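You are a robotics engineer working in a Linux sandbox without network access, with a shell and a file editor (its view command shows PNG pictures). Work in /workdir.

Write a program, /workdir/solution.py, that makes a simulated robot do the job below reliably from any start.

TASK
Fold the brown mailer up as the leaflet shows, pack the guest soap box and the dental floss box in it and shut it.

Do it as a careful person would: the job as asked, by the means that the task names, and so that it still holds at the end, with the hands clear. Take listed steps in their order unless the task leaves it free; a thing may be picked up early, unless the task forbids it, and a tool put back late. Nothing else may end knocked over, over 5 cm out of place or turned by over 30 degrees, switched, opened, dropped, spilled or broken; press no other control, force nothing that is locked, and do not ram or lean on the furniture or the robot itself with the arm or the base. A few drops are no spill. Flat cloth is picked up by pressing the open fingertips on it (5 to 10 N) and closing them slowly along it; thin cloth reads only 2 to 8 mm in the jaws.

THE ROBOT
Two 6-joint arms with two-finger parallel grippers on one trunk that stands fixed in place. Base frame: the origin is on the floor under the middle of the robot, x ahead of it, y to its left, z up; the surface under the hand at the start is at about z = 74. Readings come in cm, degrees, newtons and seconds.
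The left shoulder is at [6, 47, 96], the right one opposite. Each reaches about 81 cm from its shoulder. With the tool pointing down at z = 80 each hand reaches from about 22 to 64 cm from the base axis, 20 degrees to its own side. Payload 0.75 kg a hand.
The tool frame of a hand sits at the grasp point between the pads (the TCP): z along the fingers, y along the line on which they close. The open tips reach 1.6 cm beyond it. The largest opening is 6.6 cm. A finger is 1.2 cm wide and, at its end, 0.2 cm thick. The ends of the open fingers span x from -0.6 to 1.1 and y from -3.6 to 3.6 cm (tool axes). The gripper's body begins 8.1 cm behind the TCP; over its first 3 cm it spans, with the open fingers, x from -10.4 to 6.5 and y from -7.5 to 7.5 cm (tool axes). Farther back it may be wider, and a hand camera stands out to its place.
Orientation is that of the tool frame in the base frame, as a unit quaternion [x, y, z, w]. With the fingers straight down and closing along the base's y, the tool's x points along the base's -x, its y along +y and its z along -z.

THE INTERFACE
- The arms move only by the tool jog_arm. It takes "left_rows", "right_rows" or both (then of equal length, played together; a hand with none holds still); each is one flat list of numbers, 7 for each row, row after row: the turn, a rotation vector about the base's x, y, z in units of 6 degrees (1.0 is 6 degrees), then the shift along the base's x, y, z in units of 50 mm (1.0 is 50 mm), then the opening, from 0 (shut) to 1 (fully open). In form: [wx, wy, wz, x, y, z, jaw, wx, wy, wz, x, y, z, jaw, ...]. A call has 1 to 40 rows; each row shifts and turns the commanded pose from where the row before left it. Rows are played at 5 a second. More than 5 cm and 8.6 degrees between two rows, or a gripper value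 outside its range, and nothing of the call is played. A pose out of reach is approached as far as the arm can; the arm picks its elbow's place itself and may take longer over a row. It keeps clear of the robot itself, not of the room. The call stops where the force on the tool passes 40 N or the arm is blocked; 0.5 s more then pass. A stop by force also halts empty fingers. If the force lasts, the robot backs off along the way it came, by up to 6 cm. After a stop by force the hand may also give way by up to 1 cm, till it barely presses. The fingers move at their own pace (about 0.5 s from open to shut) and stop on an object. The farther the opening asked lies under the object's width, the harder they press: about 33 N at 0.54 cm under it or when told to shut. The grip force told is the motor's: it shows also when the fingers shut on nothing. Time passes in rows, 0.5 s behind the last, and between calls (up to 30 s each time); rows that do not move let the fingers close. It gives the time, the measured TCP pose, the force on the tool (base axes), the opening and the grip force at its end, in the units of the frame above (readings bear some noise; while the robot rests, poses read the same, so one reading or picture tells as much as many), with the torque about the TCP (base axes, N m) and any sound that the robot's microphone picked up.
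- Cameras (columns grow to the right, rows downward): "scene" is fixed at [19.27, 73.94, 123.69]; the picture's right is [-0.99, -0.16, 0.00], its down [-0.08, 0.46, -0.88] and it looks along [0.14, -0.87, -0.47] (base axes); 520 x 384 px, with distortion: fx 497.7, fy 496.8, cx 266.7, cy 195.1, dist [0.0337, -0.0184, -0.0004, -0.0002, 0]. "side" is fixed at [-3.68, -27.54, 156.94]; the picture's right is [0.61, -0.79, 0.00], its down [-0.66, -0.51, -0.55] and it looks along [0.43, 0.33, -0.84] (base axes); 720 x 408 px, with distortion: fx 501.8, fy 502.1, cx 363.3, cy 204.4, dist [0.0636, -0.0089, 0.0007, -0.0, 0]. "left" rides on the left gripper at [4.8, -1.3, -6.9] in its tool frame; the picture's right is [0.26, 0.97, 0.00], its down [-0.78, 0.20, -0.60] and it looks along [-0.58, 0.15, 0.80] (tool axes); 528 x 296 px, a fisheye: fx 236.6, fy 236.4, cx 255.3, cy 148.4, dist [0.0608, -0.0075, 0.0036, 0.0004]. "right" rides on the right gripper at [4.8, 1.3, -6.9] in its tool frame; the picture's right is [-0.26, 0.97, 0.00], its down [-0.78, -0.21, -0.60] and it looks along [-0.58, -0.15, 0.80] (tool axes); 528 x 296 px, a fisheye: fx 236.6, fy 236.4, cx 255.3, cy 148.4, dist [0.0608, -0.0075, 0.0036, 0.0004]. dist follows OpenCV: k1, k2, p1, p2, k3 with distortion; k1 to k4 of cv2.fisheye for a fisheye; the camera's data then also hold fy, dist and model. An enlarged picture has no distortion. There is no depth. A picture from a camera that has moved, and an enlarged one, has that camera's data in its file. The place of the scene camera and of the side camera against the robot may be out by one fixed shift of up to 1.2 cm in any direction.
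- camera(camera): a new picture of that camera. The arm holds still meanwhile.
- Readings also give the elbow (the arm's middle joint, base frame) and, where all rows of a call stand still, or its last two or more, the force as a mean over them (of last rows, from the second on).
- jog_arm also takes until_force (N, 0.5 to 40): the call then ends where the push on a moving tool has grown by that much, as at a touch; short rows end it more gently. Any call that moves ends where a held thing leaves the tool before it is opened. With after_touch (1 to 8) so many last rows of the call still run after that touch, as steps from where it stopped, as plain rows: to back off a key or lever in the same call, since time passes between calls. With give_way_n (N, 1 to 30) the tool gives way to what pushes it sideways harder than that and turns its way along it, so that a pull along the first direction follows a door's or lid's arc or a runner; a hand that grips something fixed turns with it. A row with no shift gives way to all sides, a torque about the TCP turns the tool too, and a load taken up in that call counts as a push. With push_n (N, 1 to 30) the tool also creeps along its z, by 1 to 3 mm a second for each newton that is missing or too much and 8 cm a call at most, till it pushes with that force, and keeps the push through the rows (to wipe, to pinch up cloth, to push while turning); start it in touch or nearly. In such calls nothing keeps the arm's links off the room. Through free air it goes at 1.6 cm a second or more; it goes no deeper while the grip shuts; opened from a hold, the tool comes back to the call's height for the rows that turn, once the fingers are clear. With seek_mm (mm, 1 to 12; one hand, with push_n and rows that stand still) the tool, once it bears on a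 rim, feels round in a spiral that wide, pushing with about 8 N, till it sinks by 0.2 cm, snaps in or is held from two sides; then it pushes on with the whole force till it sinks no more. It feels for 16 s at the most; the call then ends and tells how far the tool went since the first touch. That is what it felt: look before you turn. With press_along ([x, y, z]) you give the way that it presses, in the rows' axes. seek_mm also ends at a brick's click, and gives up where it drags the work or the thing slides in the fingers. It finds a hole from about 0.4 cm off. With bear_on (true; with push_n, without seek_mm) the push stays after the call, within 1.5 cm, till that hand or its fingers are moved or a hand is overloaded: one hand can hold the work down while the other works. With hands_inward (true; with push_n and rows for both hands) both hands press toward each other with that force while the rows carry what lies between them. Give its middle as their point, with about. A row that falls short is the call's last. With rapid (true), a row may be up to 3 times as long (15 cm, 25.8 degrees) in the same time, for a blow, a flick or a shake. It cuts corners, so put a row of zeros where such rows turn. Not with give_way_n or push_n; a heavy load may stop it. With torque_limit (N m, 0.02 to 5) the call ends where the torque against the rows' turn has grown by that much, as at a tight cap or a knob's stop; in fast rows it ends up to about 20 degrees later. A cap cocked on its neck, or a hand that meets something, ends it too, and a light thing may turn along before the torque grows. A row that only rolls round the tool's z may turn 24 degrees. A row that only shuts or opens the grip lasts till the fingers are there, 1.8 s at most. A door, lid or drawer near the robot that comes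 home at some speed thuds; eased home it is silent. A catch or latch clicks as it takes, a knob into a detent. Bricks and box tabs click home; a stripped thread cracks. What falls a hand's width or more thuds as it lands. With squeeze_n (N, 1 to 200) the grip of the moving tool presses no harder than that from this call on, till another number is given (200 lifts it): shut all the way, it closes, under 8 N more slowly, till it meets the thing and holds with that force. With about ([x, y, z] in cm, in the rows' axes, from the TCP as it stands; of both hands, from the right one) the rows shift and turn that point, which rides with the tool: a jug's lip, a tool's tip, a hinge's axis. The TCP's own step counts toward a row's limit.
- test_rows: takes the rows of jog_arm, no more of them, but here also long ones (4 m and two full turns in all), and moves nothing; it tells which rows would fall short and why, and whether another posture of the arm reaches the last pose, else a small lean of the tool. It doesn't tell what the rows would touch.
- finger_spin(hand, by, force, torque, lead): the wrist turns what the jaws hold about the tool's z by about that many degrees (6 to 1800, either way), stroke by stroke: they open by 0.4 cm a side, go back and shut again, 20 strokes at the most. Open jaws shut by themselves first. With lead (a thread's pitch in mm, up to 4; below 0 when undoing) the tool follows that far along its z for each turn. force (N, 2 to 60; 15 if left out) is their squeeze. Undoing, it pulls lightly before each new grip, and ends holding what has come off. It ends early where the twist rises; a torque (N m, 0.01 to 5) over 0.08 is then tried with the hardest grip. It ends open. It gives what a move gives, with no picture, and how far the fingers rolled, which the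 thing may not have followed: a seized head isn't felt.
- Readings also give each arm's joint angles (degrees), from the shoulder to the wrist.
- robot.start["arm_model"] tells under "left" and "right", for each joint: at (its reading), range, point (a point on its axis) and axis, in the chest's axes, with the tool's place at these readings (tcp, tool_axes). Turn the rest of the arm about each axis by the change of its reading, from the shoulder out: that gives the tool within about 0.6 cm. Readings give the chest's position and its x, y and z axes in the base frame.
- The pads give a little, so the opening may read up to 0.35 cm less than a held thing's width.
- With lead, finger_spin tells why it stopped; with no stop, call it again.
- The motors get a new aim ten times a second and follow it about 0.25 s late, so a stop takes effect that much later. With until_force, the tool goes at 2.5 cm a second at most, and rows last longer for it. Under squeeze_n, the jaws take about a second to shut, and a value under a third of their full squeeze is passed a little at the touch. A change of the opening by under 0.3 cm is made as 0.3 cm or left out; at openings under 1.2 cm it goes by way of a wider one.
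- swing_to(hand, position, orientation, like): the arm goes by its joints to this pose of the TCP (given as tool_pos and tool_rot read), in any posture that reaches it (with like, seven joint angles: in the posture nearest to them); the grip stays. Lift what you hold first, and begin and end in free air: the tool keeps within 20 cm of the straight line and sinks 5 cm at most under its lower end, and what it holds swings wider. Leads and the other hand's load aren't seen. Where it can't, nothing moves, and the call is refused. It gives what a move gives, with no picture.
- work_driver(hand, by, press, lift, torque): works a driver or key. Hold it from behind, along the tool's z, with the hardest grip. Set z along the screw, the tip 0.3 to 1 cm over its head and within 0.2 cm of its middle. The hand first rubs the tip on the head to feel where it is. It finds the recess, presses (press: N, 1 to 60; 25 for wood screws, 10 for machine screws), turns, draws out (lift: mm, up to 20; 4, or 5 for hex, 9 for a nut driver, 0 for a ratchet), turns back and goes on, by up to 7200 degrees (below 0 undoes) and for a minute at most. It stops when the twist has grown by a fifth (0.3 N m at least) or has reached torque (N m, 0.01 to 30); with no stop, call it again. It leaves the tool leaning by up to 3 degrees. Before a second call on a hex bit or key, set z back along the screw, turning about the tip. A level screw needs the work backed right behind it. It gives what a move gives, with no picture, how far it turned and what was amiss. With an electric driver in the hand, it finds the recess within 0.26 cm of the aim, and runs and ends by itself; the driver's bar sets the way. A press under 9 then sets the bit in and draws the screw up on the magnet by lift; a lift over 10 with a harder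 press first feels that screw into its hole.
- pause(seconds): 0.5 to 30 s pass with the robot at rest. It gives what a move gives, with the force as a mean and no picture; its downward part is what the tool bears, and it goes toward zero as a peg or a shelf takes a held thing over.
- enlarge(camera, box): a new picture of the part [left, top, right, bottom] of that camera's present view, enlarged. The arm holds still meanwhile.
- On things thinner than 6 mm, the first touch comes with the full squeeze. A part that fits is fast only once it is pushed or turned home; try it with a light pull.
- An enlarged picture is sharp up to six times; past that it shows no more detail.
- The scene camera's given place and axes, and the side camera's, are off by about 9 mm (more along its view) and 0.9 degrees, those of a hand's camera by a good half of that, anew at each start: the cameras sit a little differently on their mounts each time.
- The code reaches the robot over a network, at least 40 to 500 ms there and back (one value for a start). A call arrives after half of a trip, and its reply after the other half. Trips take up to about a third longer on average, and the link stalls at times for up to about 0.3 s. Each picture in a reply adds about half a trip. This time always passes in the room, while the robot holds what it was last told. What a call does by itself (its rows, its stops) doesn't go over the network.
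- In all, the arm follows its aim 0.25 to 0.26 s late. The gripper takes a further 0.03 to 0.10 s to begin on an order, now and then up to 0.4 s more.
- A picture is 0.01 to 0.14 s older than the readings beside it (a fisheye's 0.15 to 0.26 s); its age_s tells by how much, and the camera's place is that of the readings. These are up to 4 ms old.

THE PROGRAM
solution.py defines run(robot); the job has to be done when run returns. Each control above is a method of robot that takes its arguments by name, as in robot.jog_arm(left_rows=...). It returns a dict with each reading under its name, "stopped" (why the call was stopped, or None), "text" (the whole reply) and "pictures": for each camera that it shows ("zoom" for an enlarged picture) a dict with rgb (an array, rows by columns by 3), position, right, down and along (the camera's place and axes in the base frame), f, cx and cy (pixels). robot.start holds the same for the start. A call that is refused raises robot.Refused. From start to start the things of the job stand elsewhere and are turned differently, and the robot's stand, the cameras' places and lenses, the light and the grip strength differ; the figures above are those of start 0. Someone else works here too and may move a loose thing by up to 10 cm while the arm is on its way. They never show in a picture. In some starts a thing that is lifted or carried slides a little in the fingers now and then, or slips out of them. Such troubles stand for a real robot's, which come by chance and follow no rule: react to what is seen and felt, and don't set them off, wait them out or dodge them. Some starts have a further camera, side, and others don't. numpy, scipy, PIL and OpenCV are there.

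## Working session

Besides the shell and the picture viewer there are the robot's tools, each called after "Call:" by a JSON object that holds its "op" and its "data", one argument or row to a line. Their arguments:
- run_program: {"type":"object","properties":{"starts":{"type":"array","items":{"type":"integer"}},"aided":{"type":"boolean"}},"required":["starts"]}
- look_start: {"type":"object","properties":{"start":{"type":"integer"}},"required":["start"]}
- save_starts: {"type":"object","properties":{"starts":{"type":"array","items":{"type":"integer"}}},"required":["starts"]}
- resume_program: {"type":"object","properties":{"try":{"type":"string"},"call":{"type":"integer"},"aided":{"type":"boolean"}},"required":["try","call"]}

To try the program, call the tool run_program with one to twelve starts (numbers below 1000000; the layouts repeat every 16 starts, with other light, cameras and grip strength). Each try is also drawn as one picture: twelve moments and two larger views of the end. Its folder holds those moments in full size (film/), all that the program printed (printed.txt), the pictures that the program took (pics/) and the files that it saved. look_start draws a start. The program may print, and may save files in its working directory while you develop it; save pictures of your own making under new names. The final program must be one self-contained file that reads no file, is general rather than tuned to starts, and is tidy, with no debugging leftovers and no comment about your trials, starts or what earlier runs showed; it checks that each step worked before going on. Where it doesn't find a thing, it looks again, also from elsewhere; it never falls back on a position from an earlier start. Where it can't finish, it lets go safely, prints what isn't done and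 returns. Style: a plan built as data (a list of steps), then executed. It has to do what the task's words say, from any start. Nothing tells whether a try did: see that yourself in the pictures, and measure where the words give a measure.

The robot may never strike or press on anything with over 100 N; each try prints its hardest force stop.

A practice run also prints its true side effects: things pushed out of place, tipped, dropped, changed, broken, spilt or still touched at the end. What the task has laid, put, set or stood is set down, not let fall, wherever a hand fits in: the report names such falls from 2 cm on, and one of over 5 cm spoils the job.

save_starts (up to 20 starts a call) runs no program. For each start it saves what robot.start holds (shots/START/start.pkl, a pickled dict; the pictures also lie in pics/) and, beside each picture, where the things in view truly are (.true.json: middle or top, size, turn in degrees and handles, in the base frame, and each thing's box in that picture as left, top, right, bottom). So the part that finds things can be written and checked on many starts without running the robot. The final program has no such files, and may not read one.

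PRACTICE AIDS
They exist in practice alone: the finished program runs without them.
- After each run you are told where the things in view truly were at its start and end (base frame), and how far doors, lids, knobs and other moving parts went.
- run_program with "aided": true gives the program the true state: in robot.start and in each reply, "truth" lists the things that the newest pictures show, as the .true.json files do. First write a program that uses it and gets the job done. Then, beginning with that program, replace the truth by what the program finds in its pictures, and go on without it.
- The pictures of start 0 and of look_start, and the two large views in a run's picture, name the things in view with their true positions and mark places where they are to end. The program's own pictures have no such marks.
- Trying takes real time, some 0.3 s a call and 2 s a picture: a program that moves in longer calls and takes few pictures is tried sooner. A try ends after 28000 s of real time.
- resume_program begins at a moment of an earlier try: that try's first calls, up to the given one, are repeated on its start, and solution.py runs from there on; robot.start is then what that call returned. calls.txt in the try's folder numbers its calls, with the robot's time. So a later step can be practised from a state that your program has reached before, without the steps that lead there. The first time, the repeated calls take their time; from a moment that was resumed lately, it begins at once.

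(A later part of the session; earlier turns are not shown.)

```bash
cd /workdir && ls && wc -l src/*.py sim/*.py exp/*.py tools/* && cat src/a_model.py
```

```text
exp
pics
runs
shots
sim
solution.py
src
start0
tools
view
   222 src/a_model.py
   278 src/b_motion.py
   266 src/c_vision.py
   296 src/d_steps.py
    61 sim/dev.py
   170 sim/lsim.py
   105 exp/base0.py
    22 exp/e1.py
    19 exp/e2.py
    12 exp/e3.py
    12 exp/e4.py
    23 exp/e5.py
    26 exp/e6.py
    40 exp/geo.py
    14 exp/jl.py
    21 exp/kin.py
    73 exp/real.py
    18 exp/x1.py
    29 exp/x2.py
     2 exp/x3.py
    16 exp/x4.py
    33 tools/calfit.py
    25 tools/cam.py
     2 tools/e
    22 tools/ed.py
    52 tools/flatfit.py
     2 tools/log.sh
     8 tools/mk.py
    35 tools/servo.py
    13 tools/servo2.py
    17 tools/servo3.py
    21 tools/sheet.py
    10 tools/summ.py
    12 tools/v.py
  1977 total
"""Folds a roll-end mailer, packs two small boxes in it and shuts it.

Lengths are in cm. The mailer's frame has its origin on the table under the middle of
the bottom panel, u (first axis) toward the lid, v (second axis) to the left, z up.
"""
from functools import partial

import cv2
import numpy as np
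from scipy.optimize import least_squares
from scipy.spatial.transform import Rotation

SIDE = {'left': 1, 'right': -1}
OTHER = {'left': 'right', 'right': 'left'}
TABLE = 74.0
UP = np.array([0., 0., 1.])


class Failed(Exception):
    """A step could not be done."""


# ---------------------------------------------------------------- geometry

def vec(*values):
    return np.array(values, float)


def unit(v):
    return np.asarray(v, float) / np.linalg.norm(v)


def sin(degrees):
    return np.sin(np.radians(degrees))


def cos(degrees):
    return np.cos(np.radians(degrees))


def wrap(degrees, period=360):
    return (degrees + period / 2) % period - period / 2


def turn(axis, degrees):
    """Rotation matrix about a unit axis."""
    x, y, z = axis
    k = np.array([[0, -z, y], [z, 0, -x], [-y, x, 0]], float)
    return np.eye(3) + sin(degrees) * k + (1 - cos(degrees)) * k @ k


def rot_y(degrees):
    c, s = cos(degrees), sin(degrees)
    return np.array([[c, 0, s], [0, 1, 0], [-s, 0, c]])


def rot_z(degrees):
    c, s = cos(degrees), sin(degrees)
    return np.array([[c, -s, 0], [s, c, 0], [0, 0, 1]])


def to_rotvec(matrix):
    return Rotation.from_matrix(matrix).as_rotvec(degrees=True)


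def from_rotvec(degrees):
    return Rotation.from_rotvec(degrees, degrees=True).as_matrix()


# ---------------------------------------------------------------- the arm and its hand

UPPER_ARM, ELBOW_BEND, FOREARM, WRIST_TO_TCP = 30.585, 11.23, 30.0, 19.97
LONGEST_REACH = 59.6
JOINT_LOW = vec(-172, -102, 4, -172, -103, -172)
JOINT_HIGH = vec(172, 68, 176, 172, 124, 172)
FULL_OPEN = 6.6
TIP = vec(0.33, 0, 1.6)


def shoulder(hand):
    return vec(6, 47 * SIDE[hand], 96)


def forward(hand, q):
    """TCP position and axes, and each joint's axis and place, at joint angles q."""
    s, base = -SIDE[hand], shoulder(hand)
    waist = rot_z(s * q[0])
    elbow = base + waist @ rot_y(q[1] + ELBOW_BEND)[:, 2] * UPPER_ARM
    fore = waist @ rot_y(q[1] + q[2])
    wrist = elbow + fore[:, 2] * FOREARM
    rolled = fore @ rot_z(s * q[3])
    tool = rolled @ rot_y(q[4]) @ rot_z(s * q[5])
    axes = np.array([s * UP, waist[:, 1], waist[:, 1], s * fore[:, 2], rolled[:, 1], s * tool[:, 2]])
    return wrist + tool[:, 2] * WRIST_TO_TCP, tool, axes, np.array([base, base, elbow, wrist, wrist, wrist])


def inverse(hand, position, tool):
    """The two sets of joint angles for a TCP pose, and by how much it is out of reach."""
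    s = -SIDE[hand]
    d = position - tool[:, 2] * WRIST_TO_TCP - shoulder(hand)
    distance = np.linalg.norm(d)
    reach = min(distance, LONGEST_REACH)
    heading = np.degrees(np.arctan2(d[1], d[0]))
    lean = np.degrees(np.arccos(d[2] / distance))
    upper = lean - np.degrees(np.arccos((UPPER_ARM ** 2 + reach ** 2 - FOREARM ** 2) / (2 * UPPER_ARM * reach)))
    fore = lean + np.degrees(np.arccos((FOREARM ** 2 + reach ** 2 - UPPER_ARM ** 2) / (2 * FOREARM * reach)))
    w = (rot_z(heading) @ rot_y(fore)).T @ tool
    arm = [s * heading, upper - ELBOW_BEND, fore - upper + ELBOW_BEND]
    sets = [np.r_[arm, np.degrees([s * np.arctan2(g * w[1, 2], g * w[0, 2]), g * np.arccos(np.clip(w[2, 2], -1, 1)),
                                   s * np.arctan2(g * w[2, 1], -g * w[2, 0])])] for g in (1, -1)]
    return sets, distance - reach


def corners(xs, ys, zs):
    return np.array([(x, y, z) for x in xs for y in ys for z in zs], float)


def hand_parts(hand, opening):
    """Convex parts of a hand in its tool frame: two fingers, then the body."""
    w = opening / 2
    finger = np.vstack([corners((-0.2, 0.85), (w, w + 0.17), (1.6,)), corners((-0.9, 1.3), (w,), (-1.0,)),
                        corners((-2.9, 2.7), (w + 0.5, w + 2.9), (-4.8,)),
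                        corners((-2.1, 2.1), (w + 0.5, w + 2.9), (-8.0,))])
    lens = -1.4 * SIDE[hand]
    return [finger, finger * (1, -1, 1),
            corners((-2.3, 1.8), (-7.5, 7.5), (-10.4, -8.05)),
            corners((1.8, 6.6), (lens - 1.2, lens + 1.2), (-9.6, -7.1)),
            corners((-12, -3.8), (-2.2, 2.2), (-13.5, -9.8)),
            corners((-4, 3.1), (-2.4, 2.4), (-17, -8.1))]


# ---------------------------------------------------------------- the mailer

CARD = 0.3
HALF_DEPTH, HALF_WIDTH = 5.15, 8.82
EAR_HINGE, WING_HINGE = 8.49, 7.68
WALL, LID, TUCK = 5.8, 9.93, 5.16


def blank_panels():
    """Each panel's parent, hinge and outline as it lies in the flat blank."""
    def mirrored(half):
        return half + [(u, -v) for u, v in half[::-1]]

    table = [('bottom', None, (0, 0), (1, 0), mirrored([(-5.15, 8.82), (5.15, 8.82)])),
             ('front', 'bottom', (-5.15, 0), (-1, 0), mirrored([(-10.9, 8.49), (-5.15, 8.49)])),
             ('back', 'bottom', (5.15, 0), (1, 0), mirrored([(5.15, 8.49), (10.95, 8.49)])),
             ('lid', 'back', (10.95, 0), (1, 0), mirrored([(10.95, 7.68), (20.88, 7.68)])),
             ('tuck', 'lid', (20.88, 0), (1, 0),
              mirrored([(20.88, 7.24), (23.8, 7.24), (24.93, 6.94), (25.75, 6.1), (26.04, 5.0)]))]
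    ear = [(5.47, 8.49), (5.47, 12.8), (5.88, 13.2), (9.17, 13.2), (10.62, 10.8), (10.78, 8.49)]
    wing = [(11.28, 7.68), (11.38, 8.55), (11.72, 9.35), (12.3, 10.18), (13.15, 11.0), (14.2, 11.8),
            (15.45, 12.58), (18.55, 12.58), (20.27, 7.68)]
    outer = [(-5.15, 8.82), (-5.29, 9.4), (-5.29, 14.63), (5.29, 14.63), (5.29, 9.4), (5.15, 8.82)]
    for side, s in SIDE.items():
        for name, parent, outline in [
                ('back ear', 'back', ear), ('front ear', 'front', [(-u, v) for u, v in ear]),
                ('wing', 'lid', wing), ('outer', 'bottom', outer),
                ('top', side + ' outer', [(-4.9, 14.63), (-4.9, 15.31), (4.9, 15.31), (4.9, 14.63)]),
                ('inner', side + ' top', [(-4.9, 15.31), (-4.57, 20.85), (4.57, 20.85), (4.9, 15.31)])]:
            table.append((f'{side} {name}', parent, (0, s * outline[0][1]), (0, s), [(u, s * v) for u, v in outline]))
    panels = {}
    for name, parent, pivot, outward, outline in table:
        outline = np.array(outline, float)
        if cv2.contourArea(outline.astype(np.float32), oriented=True) < 0:
            outline = outline[::-1]
        panels[name] = dict(parent=parent, pivot=vec(*pivot, CARD / 2), axis=vec(outward[1], -outward[0], 0),
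                            outline=outline)
    return panels


def spring(length, degrees):
    """The moment (N cm) with which a crease of some length resists a first fold."""
    return 0.0125 * length * (degrees + 8)


PANELS = blank_panels()
CREASES = list(PANELS)[1:]


class Mailer:
    """Where the mailer lies and how far each crease is folded: x, y, heading, then the creases."""

    def __init__(self, x, y, heading):
        self.state = np.r_[x, y, heading, np.zeros(len(CREASES))]

    def __getitem__(self, crease):
        return self.state[3 + CREASES.index(crease)]

    def __setitem__(self, crease, degrees):
        self.state[3 + CREASES.index(crease)] = degrees

    def copy(self):
        twin = Mailer(0, 0, 0)
        twin.state = self.state.copy()
        return twin

    @property
    def axes(self):
        return rot_z(self.state[2])

    def at(self, u, v, z):
        """A point of the mailer's frame in the base frame."""
        return vec(*self.state[:2], TABLE) + self.axes @ vec(u, v, z)

    def local(self, point):
        return (point - self.at(0, 0, 0)) @ self.axes

    def frames(self):
        """For each panel, the rotation and shift that take its flat points to where they are."""
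        frames = {'bottom': (self.axes, self.at(0, 0, 0))}
        for name, degrees in zip(CREASES, self.state[3:]):
            panel = PANELS[name]
            axes, shift = frames[panel['parent']]
            own = axes @ turn(panel['axis'], degrees)
            frames[name] = (own, shift + (axes - own) @ panel['pivot'])
        return frames

    def point(self, panel, u, v, z=CARD / 2):
        """Where a point of the flat blank is now."""
        axes, shift = self.frames()[panel]
        return axes @ vec(u, v, z) + shift
```

```bash
cd /workdir && cat src/b_motion.py
```

```text
# ---------------------------------------------------------------- moving the arms

SLACK = vec(0.08, 0.73, 0.46, 0.2, 0.2, 0.2)          # degrees a joint trails its command
GIVE = vec(0.68, 0.21, 0.25, 0.6, 0.3, 1.5)           # degrees a joint gives per N m
ROW_SHIFT, ROW_TURN = 4.95, 8.5


class Bumped(Failed):
    """A move was stopped by force."""


class Aim:
    """A pose for a hand: where a fingertip (finger +1 or -1) or the point between both (0) is to be.

    force is what the hand is to exert there, pace the cm per row on the way, rows the least rows."""

    def __init__(self, point, axes, opening, finger=0, force=(0, 0, 0), pace=1.5, rows=1):
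        self.point, self.axes, self.opening, self.finger = vec(*point), axes, opening, finger
        self.force, self.pace, self.rows = vec(*force), pace, rows

    def tcp(self):
        return self.point - self.axes @ (TIP + (0, self.finger * self.opening / 2, 0))

    def but(self, **changes):
        return Aim(**{**vars(self), **changes})

    def moved(self, shift, **changes):
        return self.but(point=self.point + shift, **changes)

    def backed(self, distance, **changes):
        """The same pose, drawn back along the fingers."""
        return self.moved(-distance * self.axes[:, 2], **{'force': (0, 0, 0), **changes})

    def by_finger(self, finger):
        return self.moved(self.axes[:, 1] * (finger - self.finger) * self.opening / 2, finger=finger)

    def rows_to(self, goal):
        start = self.by_finger(goal.finger)
        angle = np.linalg.norm(to_rotvec(goal.axes @ self.axes.T))
        return int(np.ceil(max(np.linalg.norm(goal.point - start.point) / goal.pace, angle / 6.5, goal.rows) - 1e-6))

    def toward(self, goal, part):
        start = self.by_finger(goal.finger)
        return goal.but(axes=from_rotvec(part * to_rotvec(goal.axes @ self.axes.T)) @ self.axes,
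                        **{key: (1 - part) * getattr(start, key) + part * getattr(goal, key)
                           for key in ('point', 'opening', 'force')})


def hand_balls(hand, opening):
    """Balls (x, y, z, radius) in the tool frame that cover a hand and its wrist."""
    w = opening / 2
    balls = [(5.4, -1.4 * SIDE[hand], -8.3, 1.8), (-9.8, 0, -11.6, 3.3), (-6, 0, -11.6, 3.3),
             (-0.5, 0, -12, 4.3), (-0.5, 0, -16, 4.3), (0, 0, -20, 4.3)]
    for s in (1, -1):
        balls += [(0.3, s * (w + 0.2), 1.0, 0.8), (0.2, s * (w + 0.6), -0.8, 1.6), (0, s * (w + 1.2), -3.2, 2.5),
                  (0, s * (w + 1.7), -6, 3.0), (-0.2, s * 3.0, -9.2, 2.5), (-0.2, s * 6.0, -9.2, 2.5)]
    return np.array(balls)


class Arm:
    """Turns true poses into rows, allowing for the joints' offsets, slack, sag and give."""

    def __init__(self, hand, reply):
        self.hand = hand
        self.offsets = np.zeros(6)
        self.trim = np.zeros(6)
        self.sense = np.zeros(6)
        self.read(reply)
        self.forget_command()

    def read(self, reply):
        hand = self.hand
        self.tcp = np.array(reply[hand + '_tool_pos'])
        self.tool = Rotation.from_quat(reply[hand + '_tool_rot']).as_matrix()
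        self.force = np.array(reply[hand + '_wrist_force'])
        self.width = reply[hand + '_grip_width']
        q = np.delete(reply[hand + '_joint angles'], 2)
        position, tool, axes, places = forward(hand, q)
        slopes = np.vstack([np.radians(np.cross(axes, position - places)).T * 8, axes.T * 0.8, np.eye(6)])
        misfit = np.r_[(self.tcp - position) * 8, to_rotvec(self.tool @ tool.T) * 0.8, np.zeros(6)]
        self.reading = q + np.linalg.lstsq(slopes, misfit, rcond=None)[0]

    @property
    def joints(self):
        return self.reading + self.offsets

    def pose(self, finger=0):
        """Where the hand truly is."""
        position, tool = forward(self.hand, self.joints)[:2]
        return Aim(position + tool @ TIP, tool, self.width).by_finger(finger)

    def forget_command(self):
        """Takes the arm to be commanded to where it stands."""
        self.aim, self.wanted, self.goal = self.pose(), self.joints, self.reading
        self.trim, self.sense = np.zeros(6), np.zeros(6)
        self.command = forward(self.hand, self.reading - self.sag(self.reading))[:2]

    def correct(self, offsets):
        """Takes new joint offsets, without moving."""
        self.wanted = self.wanted + offsets - self.offsets
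        self.offsets = offsets
        position, tool = forward(self.hand, self.wanted)[:2]
        self.aim = Aim(position + tool @ TIP, tool, self.aim.opening)

    def sag(self, q):
        _, tool, _, places = forward(self.hand, q)
        elbow, wrist = places[2:4] - places[0]
        moment = (0.82 * elbow + 1.25 * wrist + 7.2 * tool[:, 2])[:2] @ unit(wrist[:2]) * 0.0981
        return vec(0, 0.195 * moment, 0, 0, 0, 0)

    def solve(self, aim, like):
        """The joint angles for a pose that lie nearest to like, and how far they are from possible."""
        sets, short = inverse(self.hand, aim.tcp(), aim.axes)
        q = min((like + wrap(q - like) for q in sets), key=lambda q: np.abs(q - like).sum())
        return q, short + np.abs(q - np.clip(q, JOINT_LOW, JOINT_HIGH)).max() / 10

    def posture(self, aims):
        """The joint angles at the first pose from which all the others can be reached in one go."""
        best = None
        for first in inverse(self.hand, aims[0].tcp(), aims[0].axes)[0]:
            q, worst = self.solve(aims[0], first)
            for before, after in zip(aims, aims[1:]):
                for part in (0.33, 0.67, 1):
                    q, excess = self.solve(before.toward(after, part), q)
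                    worst = max(worst, excess)
            cost = 1000 * worst + np.abs(first - self.wanted).max() + 120 * (first[4] * self.wanted[4] < 0)
            if best is None or cost < best[0]:
                best = (cost, first, worst)
        return best[1:]

    def row(self, q, opening, force):
        """The row that brings the true joint angles to q, pressing with force."""
        position, tool, axes, places = forward(self.hand, q)
        torque = np.cross(axes, position + tool @ TIP - places) @ force / 100
        goal = q - self.offsets + self.trim
        self.sense = np.clip(self.sense + (goal - self.goal) / 0.08, -1, 1)
        self.wanted, self.goal = q, goal
        position, tool = forward(self.hand, goal + GIVE * torque + SLACK * self.sense - self.sag(q))[:2]
        shift, spin = position - self.command[0], to_rotvec(tool @ self.command[1].T)
        part = 1 / max(1, np.linalg.norm(shift) / ROW_SHIFT, np.linalg.norm(spin) / ROW_TURN)
        self.behind = part < 1
        self.command = (self.command[0] + part * shift, from_rotvec(part * spin) @ self.command[1])
        return [*(part * spin / 6), *(part * shift / 5), np.clip(opening / FULL_OPEN, 0, 1)]

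    def balls(self, q, opening):
        position, tool, _, places = forward(self.hand, q)
        balls = hand_balls(self.hand, opening)
        balls[:, :3] = balls[:, :3] @ tool.T + position
        return np.vstack([balls, [(*(places[3] + part * (places[2] - places[3])), 4) for part in (0.2, 0.4, 0.6)]])


def clearance(balls, others):
    """The least gap between some balls and other balls, the table and the robot's own deck."""
    gaps = np.linalg.norm(balls[:, None, :3] - others[None, :, :3], axis=2) - others[:, 3]
    deck = np.hypot(np.maximum(balls[:, 0] - 17.5, 0), np.maximum(balls[:, 2] - 84.5, 0))
    return (np.minimum.reduce([gaps.min(1), deck, balls[:, 2] - TABLE]) - balls[:, 3]).min()


class Arms:
    """Both arms: straight strokes through poses, and free travel that keeps clear of things."""

    def __init__(self, robot):
        self.robot = robot
        self.arms = {hand: Arm(hand, robot.start) for hand in SIDE}
        self.heard = ''

    def __getitem__(self, hand):
        return self.arms[hand]

    def take(self, reply):
        self.heard += reply['text']
        for arm in self.arms.values():
            arm.read(reply)

    def wait(self, seconds):
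        self.take(self.robot.pause(seconds=seconds))

    def anchor(self, hand):
        """Rows only add to the commanded pose; this sets it outright, where the hand is."""
        arm = self[hand]
        arm.forget_command()
        self.take(self.robot.swing_to(hand=hand, position=arm.command[0].tolist(),
                                      orientation=Rotation.from_matrix(arm.command[1]).as_quat().tolist(),
                                      like=np.insert(arm.reading, 2, 0).tolist()))

    def play(self, tracks, **options):
        """Plays, for each hand, a list of (joint angles, opening, force)."""
        rows = {hand: [] for hand in tracks}
        count = 0
        while count < max(map(len, tracks.values())) or any(self[hand].behind for hand in tracks):
            for hand, track in tracks.items():
                rows[hand] += map(float, self[hand].row(*track[min(count, len(track) - 1)]))
            count += 1
        for first in range(0, count, 40):
            reply = self.robot.jog_arm(**{hand + '_rows': rows[hand][7 * first:7 * first + 280] for hand in rows},
                                       **options)
            self.take(reply)
            if reply['stopped']:
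                for arm in self.arms.values():
                    arm.forget_command()
                raise Bumped(reply['stopped'])
            if 'out of reach' in reply['text']:
                for hand in tracks:
                    self.anchor(hand)
                raise Bumped('a pose was out of reach')

    def stroke(self, paths, **options):
        """Moves hands in straight lines through their poses, keeping in step pose by pose."""
        tracks = {hand: [] for hand in paths}
        for index in range(max(map(len, paths.values()))):
            goals = {hand: path[min(index, len(path) - 1)] for hand, path in paths.items()}
            count = max(self[hand].aim.rows_to(goals[hand]) for hand, path in paths.items() if index < len(path))
            for hand, goal in goals.items():
                arm, track = self[hand], tracks[hand]
                for k in range(count):
                    aim = arm.aim.toward(goal, (k + 1) / count)
                    track.append((arm.solve(aim, track[-1][0] if track else arm.wanted)[0], aim.opening, aim.force))
                arm.aim = goal
        self.play(tracks, **options)

    def settle(self, *hands, within=0.25):
        """Trims hands in free air till they read where they are meant to be."""
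        for _ in range(2):
            off = [hand for hand in hands
                   if np.linalg.norm(self[hand].pose(self[hand].aim.finger).point - self[hand].aim.point) > within]
            if not off:
                break
            for hand in off:
                error = self[hand].wanted - self[hand].joints
                self[hand].trim += 0.7 * np.clip(error, -1, 1) * (np.abs(error) > (0.06, 0.06, 0.1, 0.25, 0.15, 0.4))
            self.stroke({hand: [self[hand].aim.but(rows=1)] for hand in off})

    def route(self, hand, goal, opening, obstacles):
        """A joint path from where the hand is to the joint angles goal, bowed as far as it needs to keep clear."""
        arm = self[hand]
        start = arm.wanted
        ends = [forward(hand, q)[3][3] for q in (start, goal)]
        widest = max(opening, arm.aim.opening)
        need = min(2.0, *(clearance(arm.balls(q, widest), obstacles) - 0.3 for q in (start, goal)))

        def joints_at(part, bow):
            wrist = ends[0] + part * (ends[1] - ends[0]) + bow * min(1, 1.6 * sin(180 * part))
            late = np.clip((part - 0.15) / 0.7, 0, 1) if bow.any() else part
            return np.r_[inverse(hand, wrist + WRIST_TO_TCP * UP, np.eye(3))[0][0][:3],
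                         (start + late * (goal - start))[3:]]

        best = None
        for back, out, up in [(0, 0, 0), (0, 0, 4), (0, 4, 4), (0, 0, 9), (0, 8, 8), (4, 4, 14), (0, 14, 14),
                              (6, 10, 22), (0, 20, 24)]:
            bow = vec(-back, SIDE[hand] * out, up)
            gap = min(clearance(arm.balls(joints_at(part, bow), widest), obstacles) for part in np.linspace(0, 1, 25))
            if best is None or gap > best[0]:
                best = (gap, bow)
            if gap >= need:
                break
        parts = np.linspace(0, 1, 41)
        path = [joints_at(part, best[1]) for part in parts]
        poses = [forward(hand, q)[:2] for q in path]
        effort = np.cumsum([0] + [max(np.linalg.norm(b[0] - a[0]) / 4, np.linalg.norm(to_rotvec(b[1] @ a[1].T)) / 7.8,
                                      np.abs(q - p).max() / 12, 1e-6)
                                  for a, b, p, q in zip(poses, poses[1:], path, path[1:])])
        steps = np.linspace(0, effort[-1], int(effort[-1]) + 2)[1:]
        return [joints_at(part, best[1]) for part in np.interp(steps, effort, parts)]

    def travel(self, paths, obstacles):
        """Takes hands through free air to the first pose of their paths."""
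        goals = {hand: self[hand].posture(path)[0] for hand, path in paths.items()}
        tracks = {}
        for hand, path in paths.items():
            other = self[OTHER[hand]]
            near = np.vstack([obstacles, other.balls(goals.get(other.hand, other.wanted), other.aim.opening)])
            tracks[hand] = [(q, path[0].opening, np.zeros(3))
                            for q in self.route(hand, goals[hand], path[0].opening, near)]
            self[hand].aim = path[0]
            self[hand].trim = np.zeros(6)
        self.play(tracks)
```

```bash
cd /workdir && cat src/d_steps.py
```

```text
# ---------------------------------------------------------------- the steps

def pointing(heading, dip, roll=0, lean=0):
    """Tool axes in the mailer's frame, as for the left hand.

    heading 0 points to the lid and 90 inward, dip 90 is straight down; roll 0 has the hand camera
    underneath; lean then tips the whole hand toward the robot."""
    return rot_y(-lean) @ rot_z(-heading) @ rot_y(90 + dip) @ rot_z(roll)


def slide_in(start, distance):
    """A fingertip is set on the table and slid ahead along it."""
    ahead = unit(start.axes[:, 2] * (1, 1, 0))
    start = start.but(point=(*start.point[:2], TABLE + 0.15))
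    return [start.moved(3 * UP), start.moved(0.9 * UP), start.but(force=-5 * UP, rows=3),
            start.moved(distance * ahead, force=4 * ahead - 3 * UP, pace=0.7)]


LOOKOUTS = {'walls': (pointing(85, 68), (0, 7, 2), 27), 'lid': (pointing(80, 48), (2, 2, 7), 29)}


class Job:
    def __init__(self, robot):
        self.arms = Arms(robot)
        self.eyes = Eyes(robot, self.arms)
        self.mailer = None
        self.holds = {}

    # -------- helpers

    def aim(self, hand, point, axes, opening, finger=0, force=(0, 0, 0), mailer=None, **more):
        """A pose given in the mailer's frame as for the left hand, mirrored for the right one."""
        mailer = mailer or self.mailer
        s, frame = SIDE[hand], mailer.axes
        mirror = np.diag([1, s, 1])
        return Aim(mailer.at(*mirror @ point), frame @ mirror @ axes @ mirror, opening, s * finger,
                   frame @ mirror @ force, **more)

    def seen_by(self, hand, panel, u, v, z, mailer=None):
        """Where a point of the flat blank is in the mailer's frame, both mirrored for the right hand."""
        s, mailer = SIDE[hand], mailer or self.mailer
        return mailer.local(mailer.point(panel, u, s * v, z)) * (1, s, 1)

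    def obstacles(self):
        frames = self.mailer.frames()
        points = np.vstack([PANEL_POINTS[name] @ axes.T + shift for name, (axes, shift) in frames.items()])
        return np.c_[points, np.full(len(points), 0.3)]

    def travel(self, paths):
        self.arms.travel(paths, self.obstacles())

    def follow(self, hand, path, settle_at=None, **options):
        """Travels to the path's first pose and goes through the others."""
        self.travel({hand: path})
        if settle_at is not None:
            if settle_at:
                self.arms.stroke({hand: path[1:settle_at + 1]})
            self.arms.settle(hand)
        rest = path[(settle_at or 0) + 1:]
        if rest:
            self.arms.stroke({hand: rest}, **options)

    def sight(self, hand, axes, target, distance, mailer=None):
        """The pose from which a hand's camera sees a place in the mailer's frame over its fingertips."""
        camera = vec(*target) - axes @ CLEAR_SIGHT * distance
        return self.aim(hand, camera + axes @ (TIP - (4.8, -1.3, -6.9)), axes, FULL_OPEN, mailer=mailer)

    def views_from(self, axes, target, distance, mailer=None):
        self.travel({hand: [self.sight(hand, axes, target, distance, mailer)] for hand in SIDE if hand not in self.holds})
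        self.arms.wait(0.5)
        return [self.eyes.view(hand) for hand in SIDE]

    def stand_by(self, *hands):
        self.travel({hand: [self.sight(hand, *LOOKOUTS['walls'])] for hand in hands})

    def look(self, lookout='walls'):
        self.mailer = self.eyes.track(self.views_from(*LOOKOUTS[lookout]), self.mailer)

    def survey(self):
        for hand in SIDE:
            self.arms.anchor(hand)
        first = [View(picture) for picture in self.arms.robot.start['pictures'].values()]
        self.mailer = Mailer(34, 0, 0)
        views = self.views_from(pointing(90, 90), (2, 0, 0), 40)
        self.mailer, match = search_blank(first + views)
        x, y, _ = self.mailer.at(4, 0, 0)
        middle = Mailer(np.clip(x, 34, 42), np.clip(y, -7, 7), 0)
        for axes, target, distance in [(pointing(90, 72, 65), (-3, 6, 0), 21), (pointing(90, 88), (0, 7, 0), 19),
                                       (pointing(100, 55, -20), (2, 0, 5), 22), (pointing(100, 50, -90), (9, 5, 0), 22),
                                       (pointing(90, 75, -70), (5, 7, 0), 22), (pointing(30, 75, -50), (4, 12, 0), 22)]:
            views += self.views_from(axes, target, distance, middle)
        self.mailer, share = self.eyes.calibrate(views, self.mailer)

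    # -------- holding the mailer

    def hold(self, hand, how, *where):
        """Has one hand hold the mailer, and the other stand by."""
        if self.holds != {hand: (how, where)}:
            self.let_go()
            self.stand_by(OTHER[hand])
            self.follow(hand, getattr(self, how)(hand, *where), 1)
            self.holds = {hand: (how, where)}

    def let_go(self):
        for hand in self.holds:
            free = self.arms[hand].aim.but(force=(0, 0, 0), rows=3)
            free = free.moved(0.8 * UP) if self.holds[hand][0] == 'pin' else free.but(opening=3)
            self.arms.stroke({hand: [free, free.backed(6, pace=3, rows=1).moved(2 * UP)]})
        self.holds = {}

    def pin(self, hand, place, posture, opening=0, force=22):
        """Presses the card down with both fingertips; place is that of the one nearer the lid."""
        axes = pointing(*posture)
        on = self.aim(hand, (*place, CARD + 0.5 * abs(axes[2, 0])), axes, opening, 1).by_finger(0)
        return [on.backed(4).moved(3 * UP), on.moved(0.8 * UP), on.but(force=-force * UP, rows=4)]

    def clamp(self, hand, wall):
        if wall == 'front':
            point = self.seen_by(hand, 'front', -HALF_DEPTH - 3.4, 3.6, CARD / 2)
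            grip = self.aim(hand, point, pointing(90, 54, 0, 90 - self.mailer['front']), 3)
        else:
            grip = self.aim(hand, (-0.8, EAR_HINGE, 3.2), pointing(90, 88, -90, 25), 3)
        return [grip.backed(6), grip, grip.but(opening=0, rows=3), grip.but(opening=0, force=-4 * UP, rows=3)]

    def drag(self, x, y, heading):
        self.let_go()
        self.look()
        spot = (8, 10.6, CARD + 0.2) if self.mailer['back'] < 10 else (0, 12, CARD + 0.2)
        start, shape = self.mailer.state[:3], self.mailer.copy()
        paths = {}
        for hand in SIDE:
            path = []
            for part in np.linspace(0, 1, 5):
                shape.state[:3] = start + part * (vec(x, y, heading) - start)
                path.append(self.aim(hand, spot, pointing(95, 65), 0, force=-5 * UP, mailer=shape, pace=1, rows=2))
            path[1:] = [b.but(force=b.force + 3 * unit(b.point - a.point + 1e-9)) for a, b in zip(path, path[1:])]
            paths[hand] = [path[0].moved(lift * UP, force=(0, 0, 0)) for lift in (3, 0.8)] + path \
                + [path[-1].but(force=-5 * UP)] + [path[-1].moved(lift * UP, force=(0, 0, 0), pace=3) for lift in (0.8, 4)]
        self.travel(paths)
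        self.mailer = shape
        self.arms.stroke({hand: path[1:] for hand, path in paths.items()})

    # -------- folding

    def flick(self, hand, edge, heading, length, angle=50, push=14):
        """Lifts a flap off the table by a fingertip pushed on its edge, and lets it spring back part way."""
        held = self.arms[OTHER[hand]].aim
        touch = self.aim(hand, (*edge, 0.15), pointing(heading, 68, -90), 5.5, 1)
        ahead = unit(touch.axes[:, 2] * (1, 1, 0))

        def braced(path):
            self.arms.stroke({hand: path, OTHER[hand]: [held.but(force=held.force - 0.5 * aim.force * (1, 1, 0), rows=1)
                                                        for aim in path]})

        before = touch.moved(-0.6 * ahead)
        self.follow(hand, [before.moved(3 * UP), before.moved(0.8 * UP)], 1)
        braced([before.but(force=-7 * UP, rows=3), touch.but(force=5 * ahead - 7 * UP, rows=3),
                touch.but(force=push * ahead - 6 * UP, rows=5)])
        touch = touch.moved((self.arms[hand].pose(touch.finger).point - touch.point) * (1, 1, 0))
        path = []
        for a in np.linspace(0, angle, 8)[1:]:
            along = ahead * cos(a) - UP * sin(a)
            path.append(touch.moved(length * (ahead - along), force=push * along, pace=0.5))
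        braced(path + [path[-1].but(rows=8), path[3], path[3].moved(-1.5 * ahead, force=(0, 0, 0), rows=3)])

    def flick_ear(self, hand):
        self.hold(OTHER[hand], 'pin', (10.3, 4), (90, 60), 5.5)
        self.look()
        self.flick(hand, (7.5, 13.2), 90, 4.7)
        self.mailer[hand + ' back ear'] = 14

    def twist_ear(self, hand):
        self.hold(OTHER[hand], 'pin', (-1, 4), (90, 52), 3)
        self.look()
        ear, shape = hand + ' back ear', self.mailer.copy()

        def at(back, bend, opening, radius=2.2, **more):
            shape['back'], shape[ear] = back, bend
            point = self.seen_by(hand, ear, 8, EAR_HINGE + radius, 0, shape)
            return self.aim(hand, point, pointing(90, 42, -90, back), opening, 1, **more)

        path = slide_in(at(0, 0, 5, 5.6), 2.2) + [at(0, 30, 4, pace=0.6), at(0, 42, 0, rows=4), at(0, 42, 0, rows=2)]
        self.follow(hand, path + [at(back, 42, 0) for back in (20, 40, 58)], 1)
        self.arms.wait(2)
        self.arms.stroke({hand: [at(45, 42, 0), at(28, 42, 0), at(28, 20, 5, rows=3), at(28, 20, 5).backed(5)]})
        self.mailer['back'], self.mailer[ear] = 22, 20

    def raise_back(self, hand):
        self.hold(OTHER[hand], 'pin', (-3, 7.3), (80, 38), 6.4, 24)
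        self.look()
        start = self.mailer['back']

        def at(angle, radius, v=7.2, behind=0.15, push=0, **more):
            point = vec(HALF_DEPTH, v, CARD / 2) + rot_y(-angle) @ (radius, 0, -behind)
            axes = pointing(90, np.interp(angle, (0, 50, 100, 140), (34, 27, 27, 32)),
                            np.interp(angle, (10, 90, 140), (-90, -10, 15)))
            return self.aim(hand, point, axes, 6.6, 1, rot_y(-angle) @ UP * push / radius, **more)

        path = [at(start, 8, 17, 1.5).moved(2 * UP), at(start, 8, 14, 1.5), at(start, 7.5, behind=1.2)]
        path += [at(angle, np.interp(angle, (45, 80), (7, 4.8)), push=spring(17, angle), pace=0.7)
                 for angle in np.linspace(start + 15, 128, 8)]
        self.follow(hand, path + [at(142, 4.8, push=spring(17, 200), rows=5)], 1)
        self.arms.wait(9)
        self.arms.stroke({hand: [at(angle, 4.8, push=spring(17, 2 * angle - 170)) for angle in (125, 100, 80)]
                          + [at(62, 7), at(62, 7, 16, pace=3)]})
        self.mailer['back'] = 80

    def flick_front(self, hand):
        self.hold(OTHER[hand], 'pin', (1.6, 7.2), (90, 37))
        self.look()
        self.flick(hand, (-10.9, -2.8), 0, 5.75)
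        self.mailer['front'] = 22

    def raise_front(self, hand):
        self.hold(OTHER[hand], 'pin', (1.6, 7.2), (90, 37))
        self.look()
        start = self.mailer['front']

        def at(angle, radius=4.4, behind=0.15, **more):
            point = vec(-HALF_DEPTH, -2.6, CARD / 2) + rot_y(angle) @ (-radius, 0, -behind)
            point[2] = max(point[2], 0.45)
            axes = pointing(10, np.interp(angle, (20, 80), (70, 58)), -90)
            return self.aim(hand, point, axes, np.interp(angle, (60, 110), (6.6, 0)), 1, **more)

        path = [at(0, 7).moved(3 * UP), at(0, 6.7), at(0, 5)]
        path += [at(angle, pace=0.7) for angle in np.linspace(start + 5, 125, 8)]
        path += [at(148, force=(3, 0, -8), rows=5)]
        self.follow(hand, path, 1)
        self.arms.wait(9)
        self.arms.stroke({hand: [at(angle) for angle in (125, 100, 80)] + [at(65, 8, pace=3)]})
        self.mailer['front'] = 82

    def fold_ear(self, hand, wall):
        self.hold(OTHER[hand], 'pin', (0.3, 2.5), (90, 70, 60, 12), 0, 20)
        self.look()
        s = 1 if wall == 'back' else -1
        ear, shape = f'{hand} {wall} ear', self.mailer.copy()

        def at(angle, opening=0.0, behind=0.15, **more):
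            shape[ear] = angle
            point = self.seen_by(hand, ear, s * 8.4, EAR_HINGE + 3.2, CARD / 2 - behind, shape)
            return self.aim(hand, point, pointing(90, 27), opening, -s, **{'pace': 0.8, **more})

        start = min(self.mailer[ear], 60)
        path = [at(start, behind=2).backed(4), at(start, behind=2, pace=1.5)]
        path += [at(angle) for angle in np.linspace(start + 10, 80, 4)]
        path += [at(80, 5.2, rows=3), at(100, 5.2), at(120, 4.6), at(135, 3.8), at(141, 2.2, rows=4)]
        self.follow(hand, path)
        self.arms.wait(6)
        self.arms.stroke({hand: [at(135, 4.2, rows=2), at(110, 5.2), at(80, 5.2), at(70, 5.2).backed(4, pace=2)]})
        self.mailer[ear] = 83

    def flick_side(self, hand, *hold):
        self.hold(OTHER[hand], *hold)
        self.look()
        self.flick(hand, (-2.6, 20.85), 90, 5.55)
        self.mailer[hand + ' inner'] = 20

    def roll_side(self, hand, *hold):
        self.hold(OTHER[hand], *hold)
        self.look()

        def at(v, z, dip, opening, **more):
            axes = pointing(90, dip, -90) @ rot_y(-np.interp(v, (10, 18), (25, 5)))
            return self.aim(hand, (-0.8, v, z), axes, opening, -1, **{'pace': 1, **more})

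        edge = self.seen_by(hand, hand + ' inner', 0, 20.85, 0)
        path = [at(24, 4, 38, 0), at(22.5, np.clip(edge[2] - 1.5, 0.7, 2), 38, 0), at(18, 1.5, 38, 0), at(17.3, 3.4, 38, 1),
                at(15.5, 5.8, 38, 3), at(13, 7.3, 38, 4.4), at(10.5, 7.9, 38, 4.7), at(8.3, 7.8, 38, 4.8),
                at(5.5, 7.8, 42, 5.2), at(4.9, 6.3, 60, 4.7), at(5.2, 4.5, 78, 3.9), at(6, 3, 90, 3)]
        pinch = path[-1].by_finger(SIDE[hand])
        path += [pinch.but(opening=0.95, rows=6), at(8.35, 3, 90, 0.3, rows=2), at(8.35, 3, 90, 0.3, rows=3)]
        self.follow(hand, path)
        self.arms.wait(2)
        self.arms.stroke({hand: [at(7.2, 3, 90, 2.6, rows=3), at(7.2, 3, 90, 2.6).backed(6), at(12, 10, 75, 2.6, pace=3)]})
        for name in ('outer', 'top', 'inner'):
            self.mailer[f'{hand} {name}'] = 90


def panel_points(outline, gap=1.5):
    """Points spread over a panel."""
    low, high = outline.min(0), outline.max(0)
    grid = corners(*[np.linspace(a, b, int((b - a) / gap) + 2) for a, b in zip(low, high)], (CARD / 2,))
    inside = [cv2.pointPolygonTest(outline.astype(np.float32), tuple(p[:2]), True) > -0.2 for p in grid]
    return np.vstack([grid[inside], np.c_[outline, np.full(len(outline), CARD / 2)]])


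PANEL_POINTS = {name: panel_points(panel['outline']) for name, panel in PANELS.items()}

PLAN = [('survey',), ('drag', 33, -2, 0), ('flick_ear', 'left'), ('twist_ear', 'left'), ('drag', 40.5, 0, 0), ('raise_back', 'left'),
        ('flick_front', 'left'), ('raise_front', 'left'),
        ('fold_ear', 'right', 'front'), ('fold_ear', 'right', 'back'), ('fold_ear', 'left', 'front'), ('fold_ear', 'left', 'back'),
        ('flick_side', 'left', 'clamp', 'front'), ('roll_side', 'left', 'clamp', 'front'),
        ('flick_side', 'right', 'clamp', 'side'), ('roll_side', 'right', 'clamp', 'side')]
```

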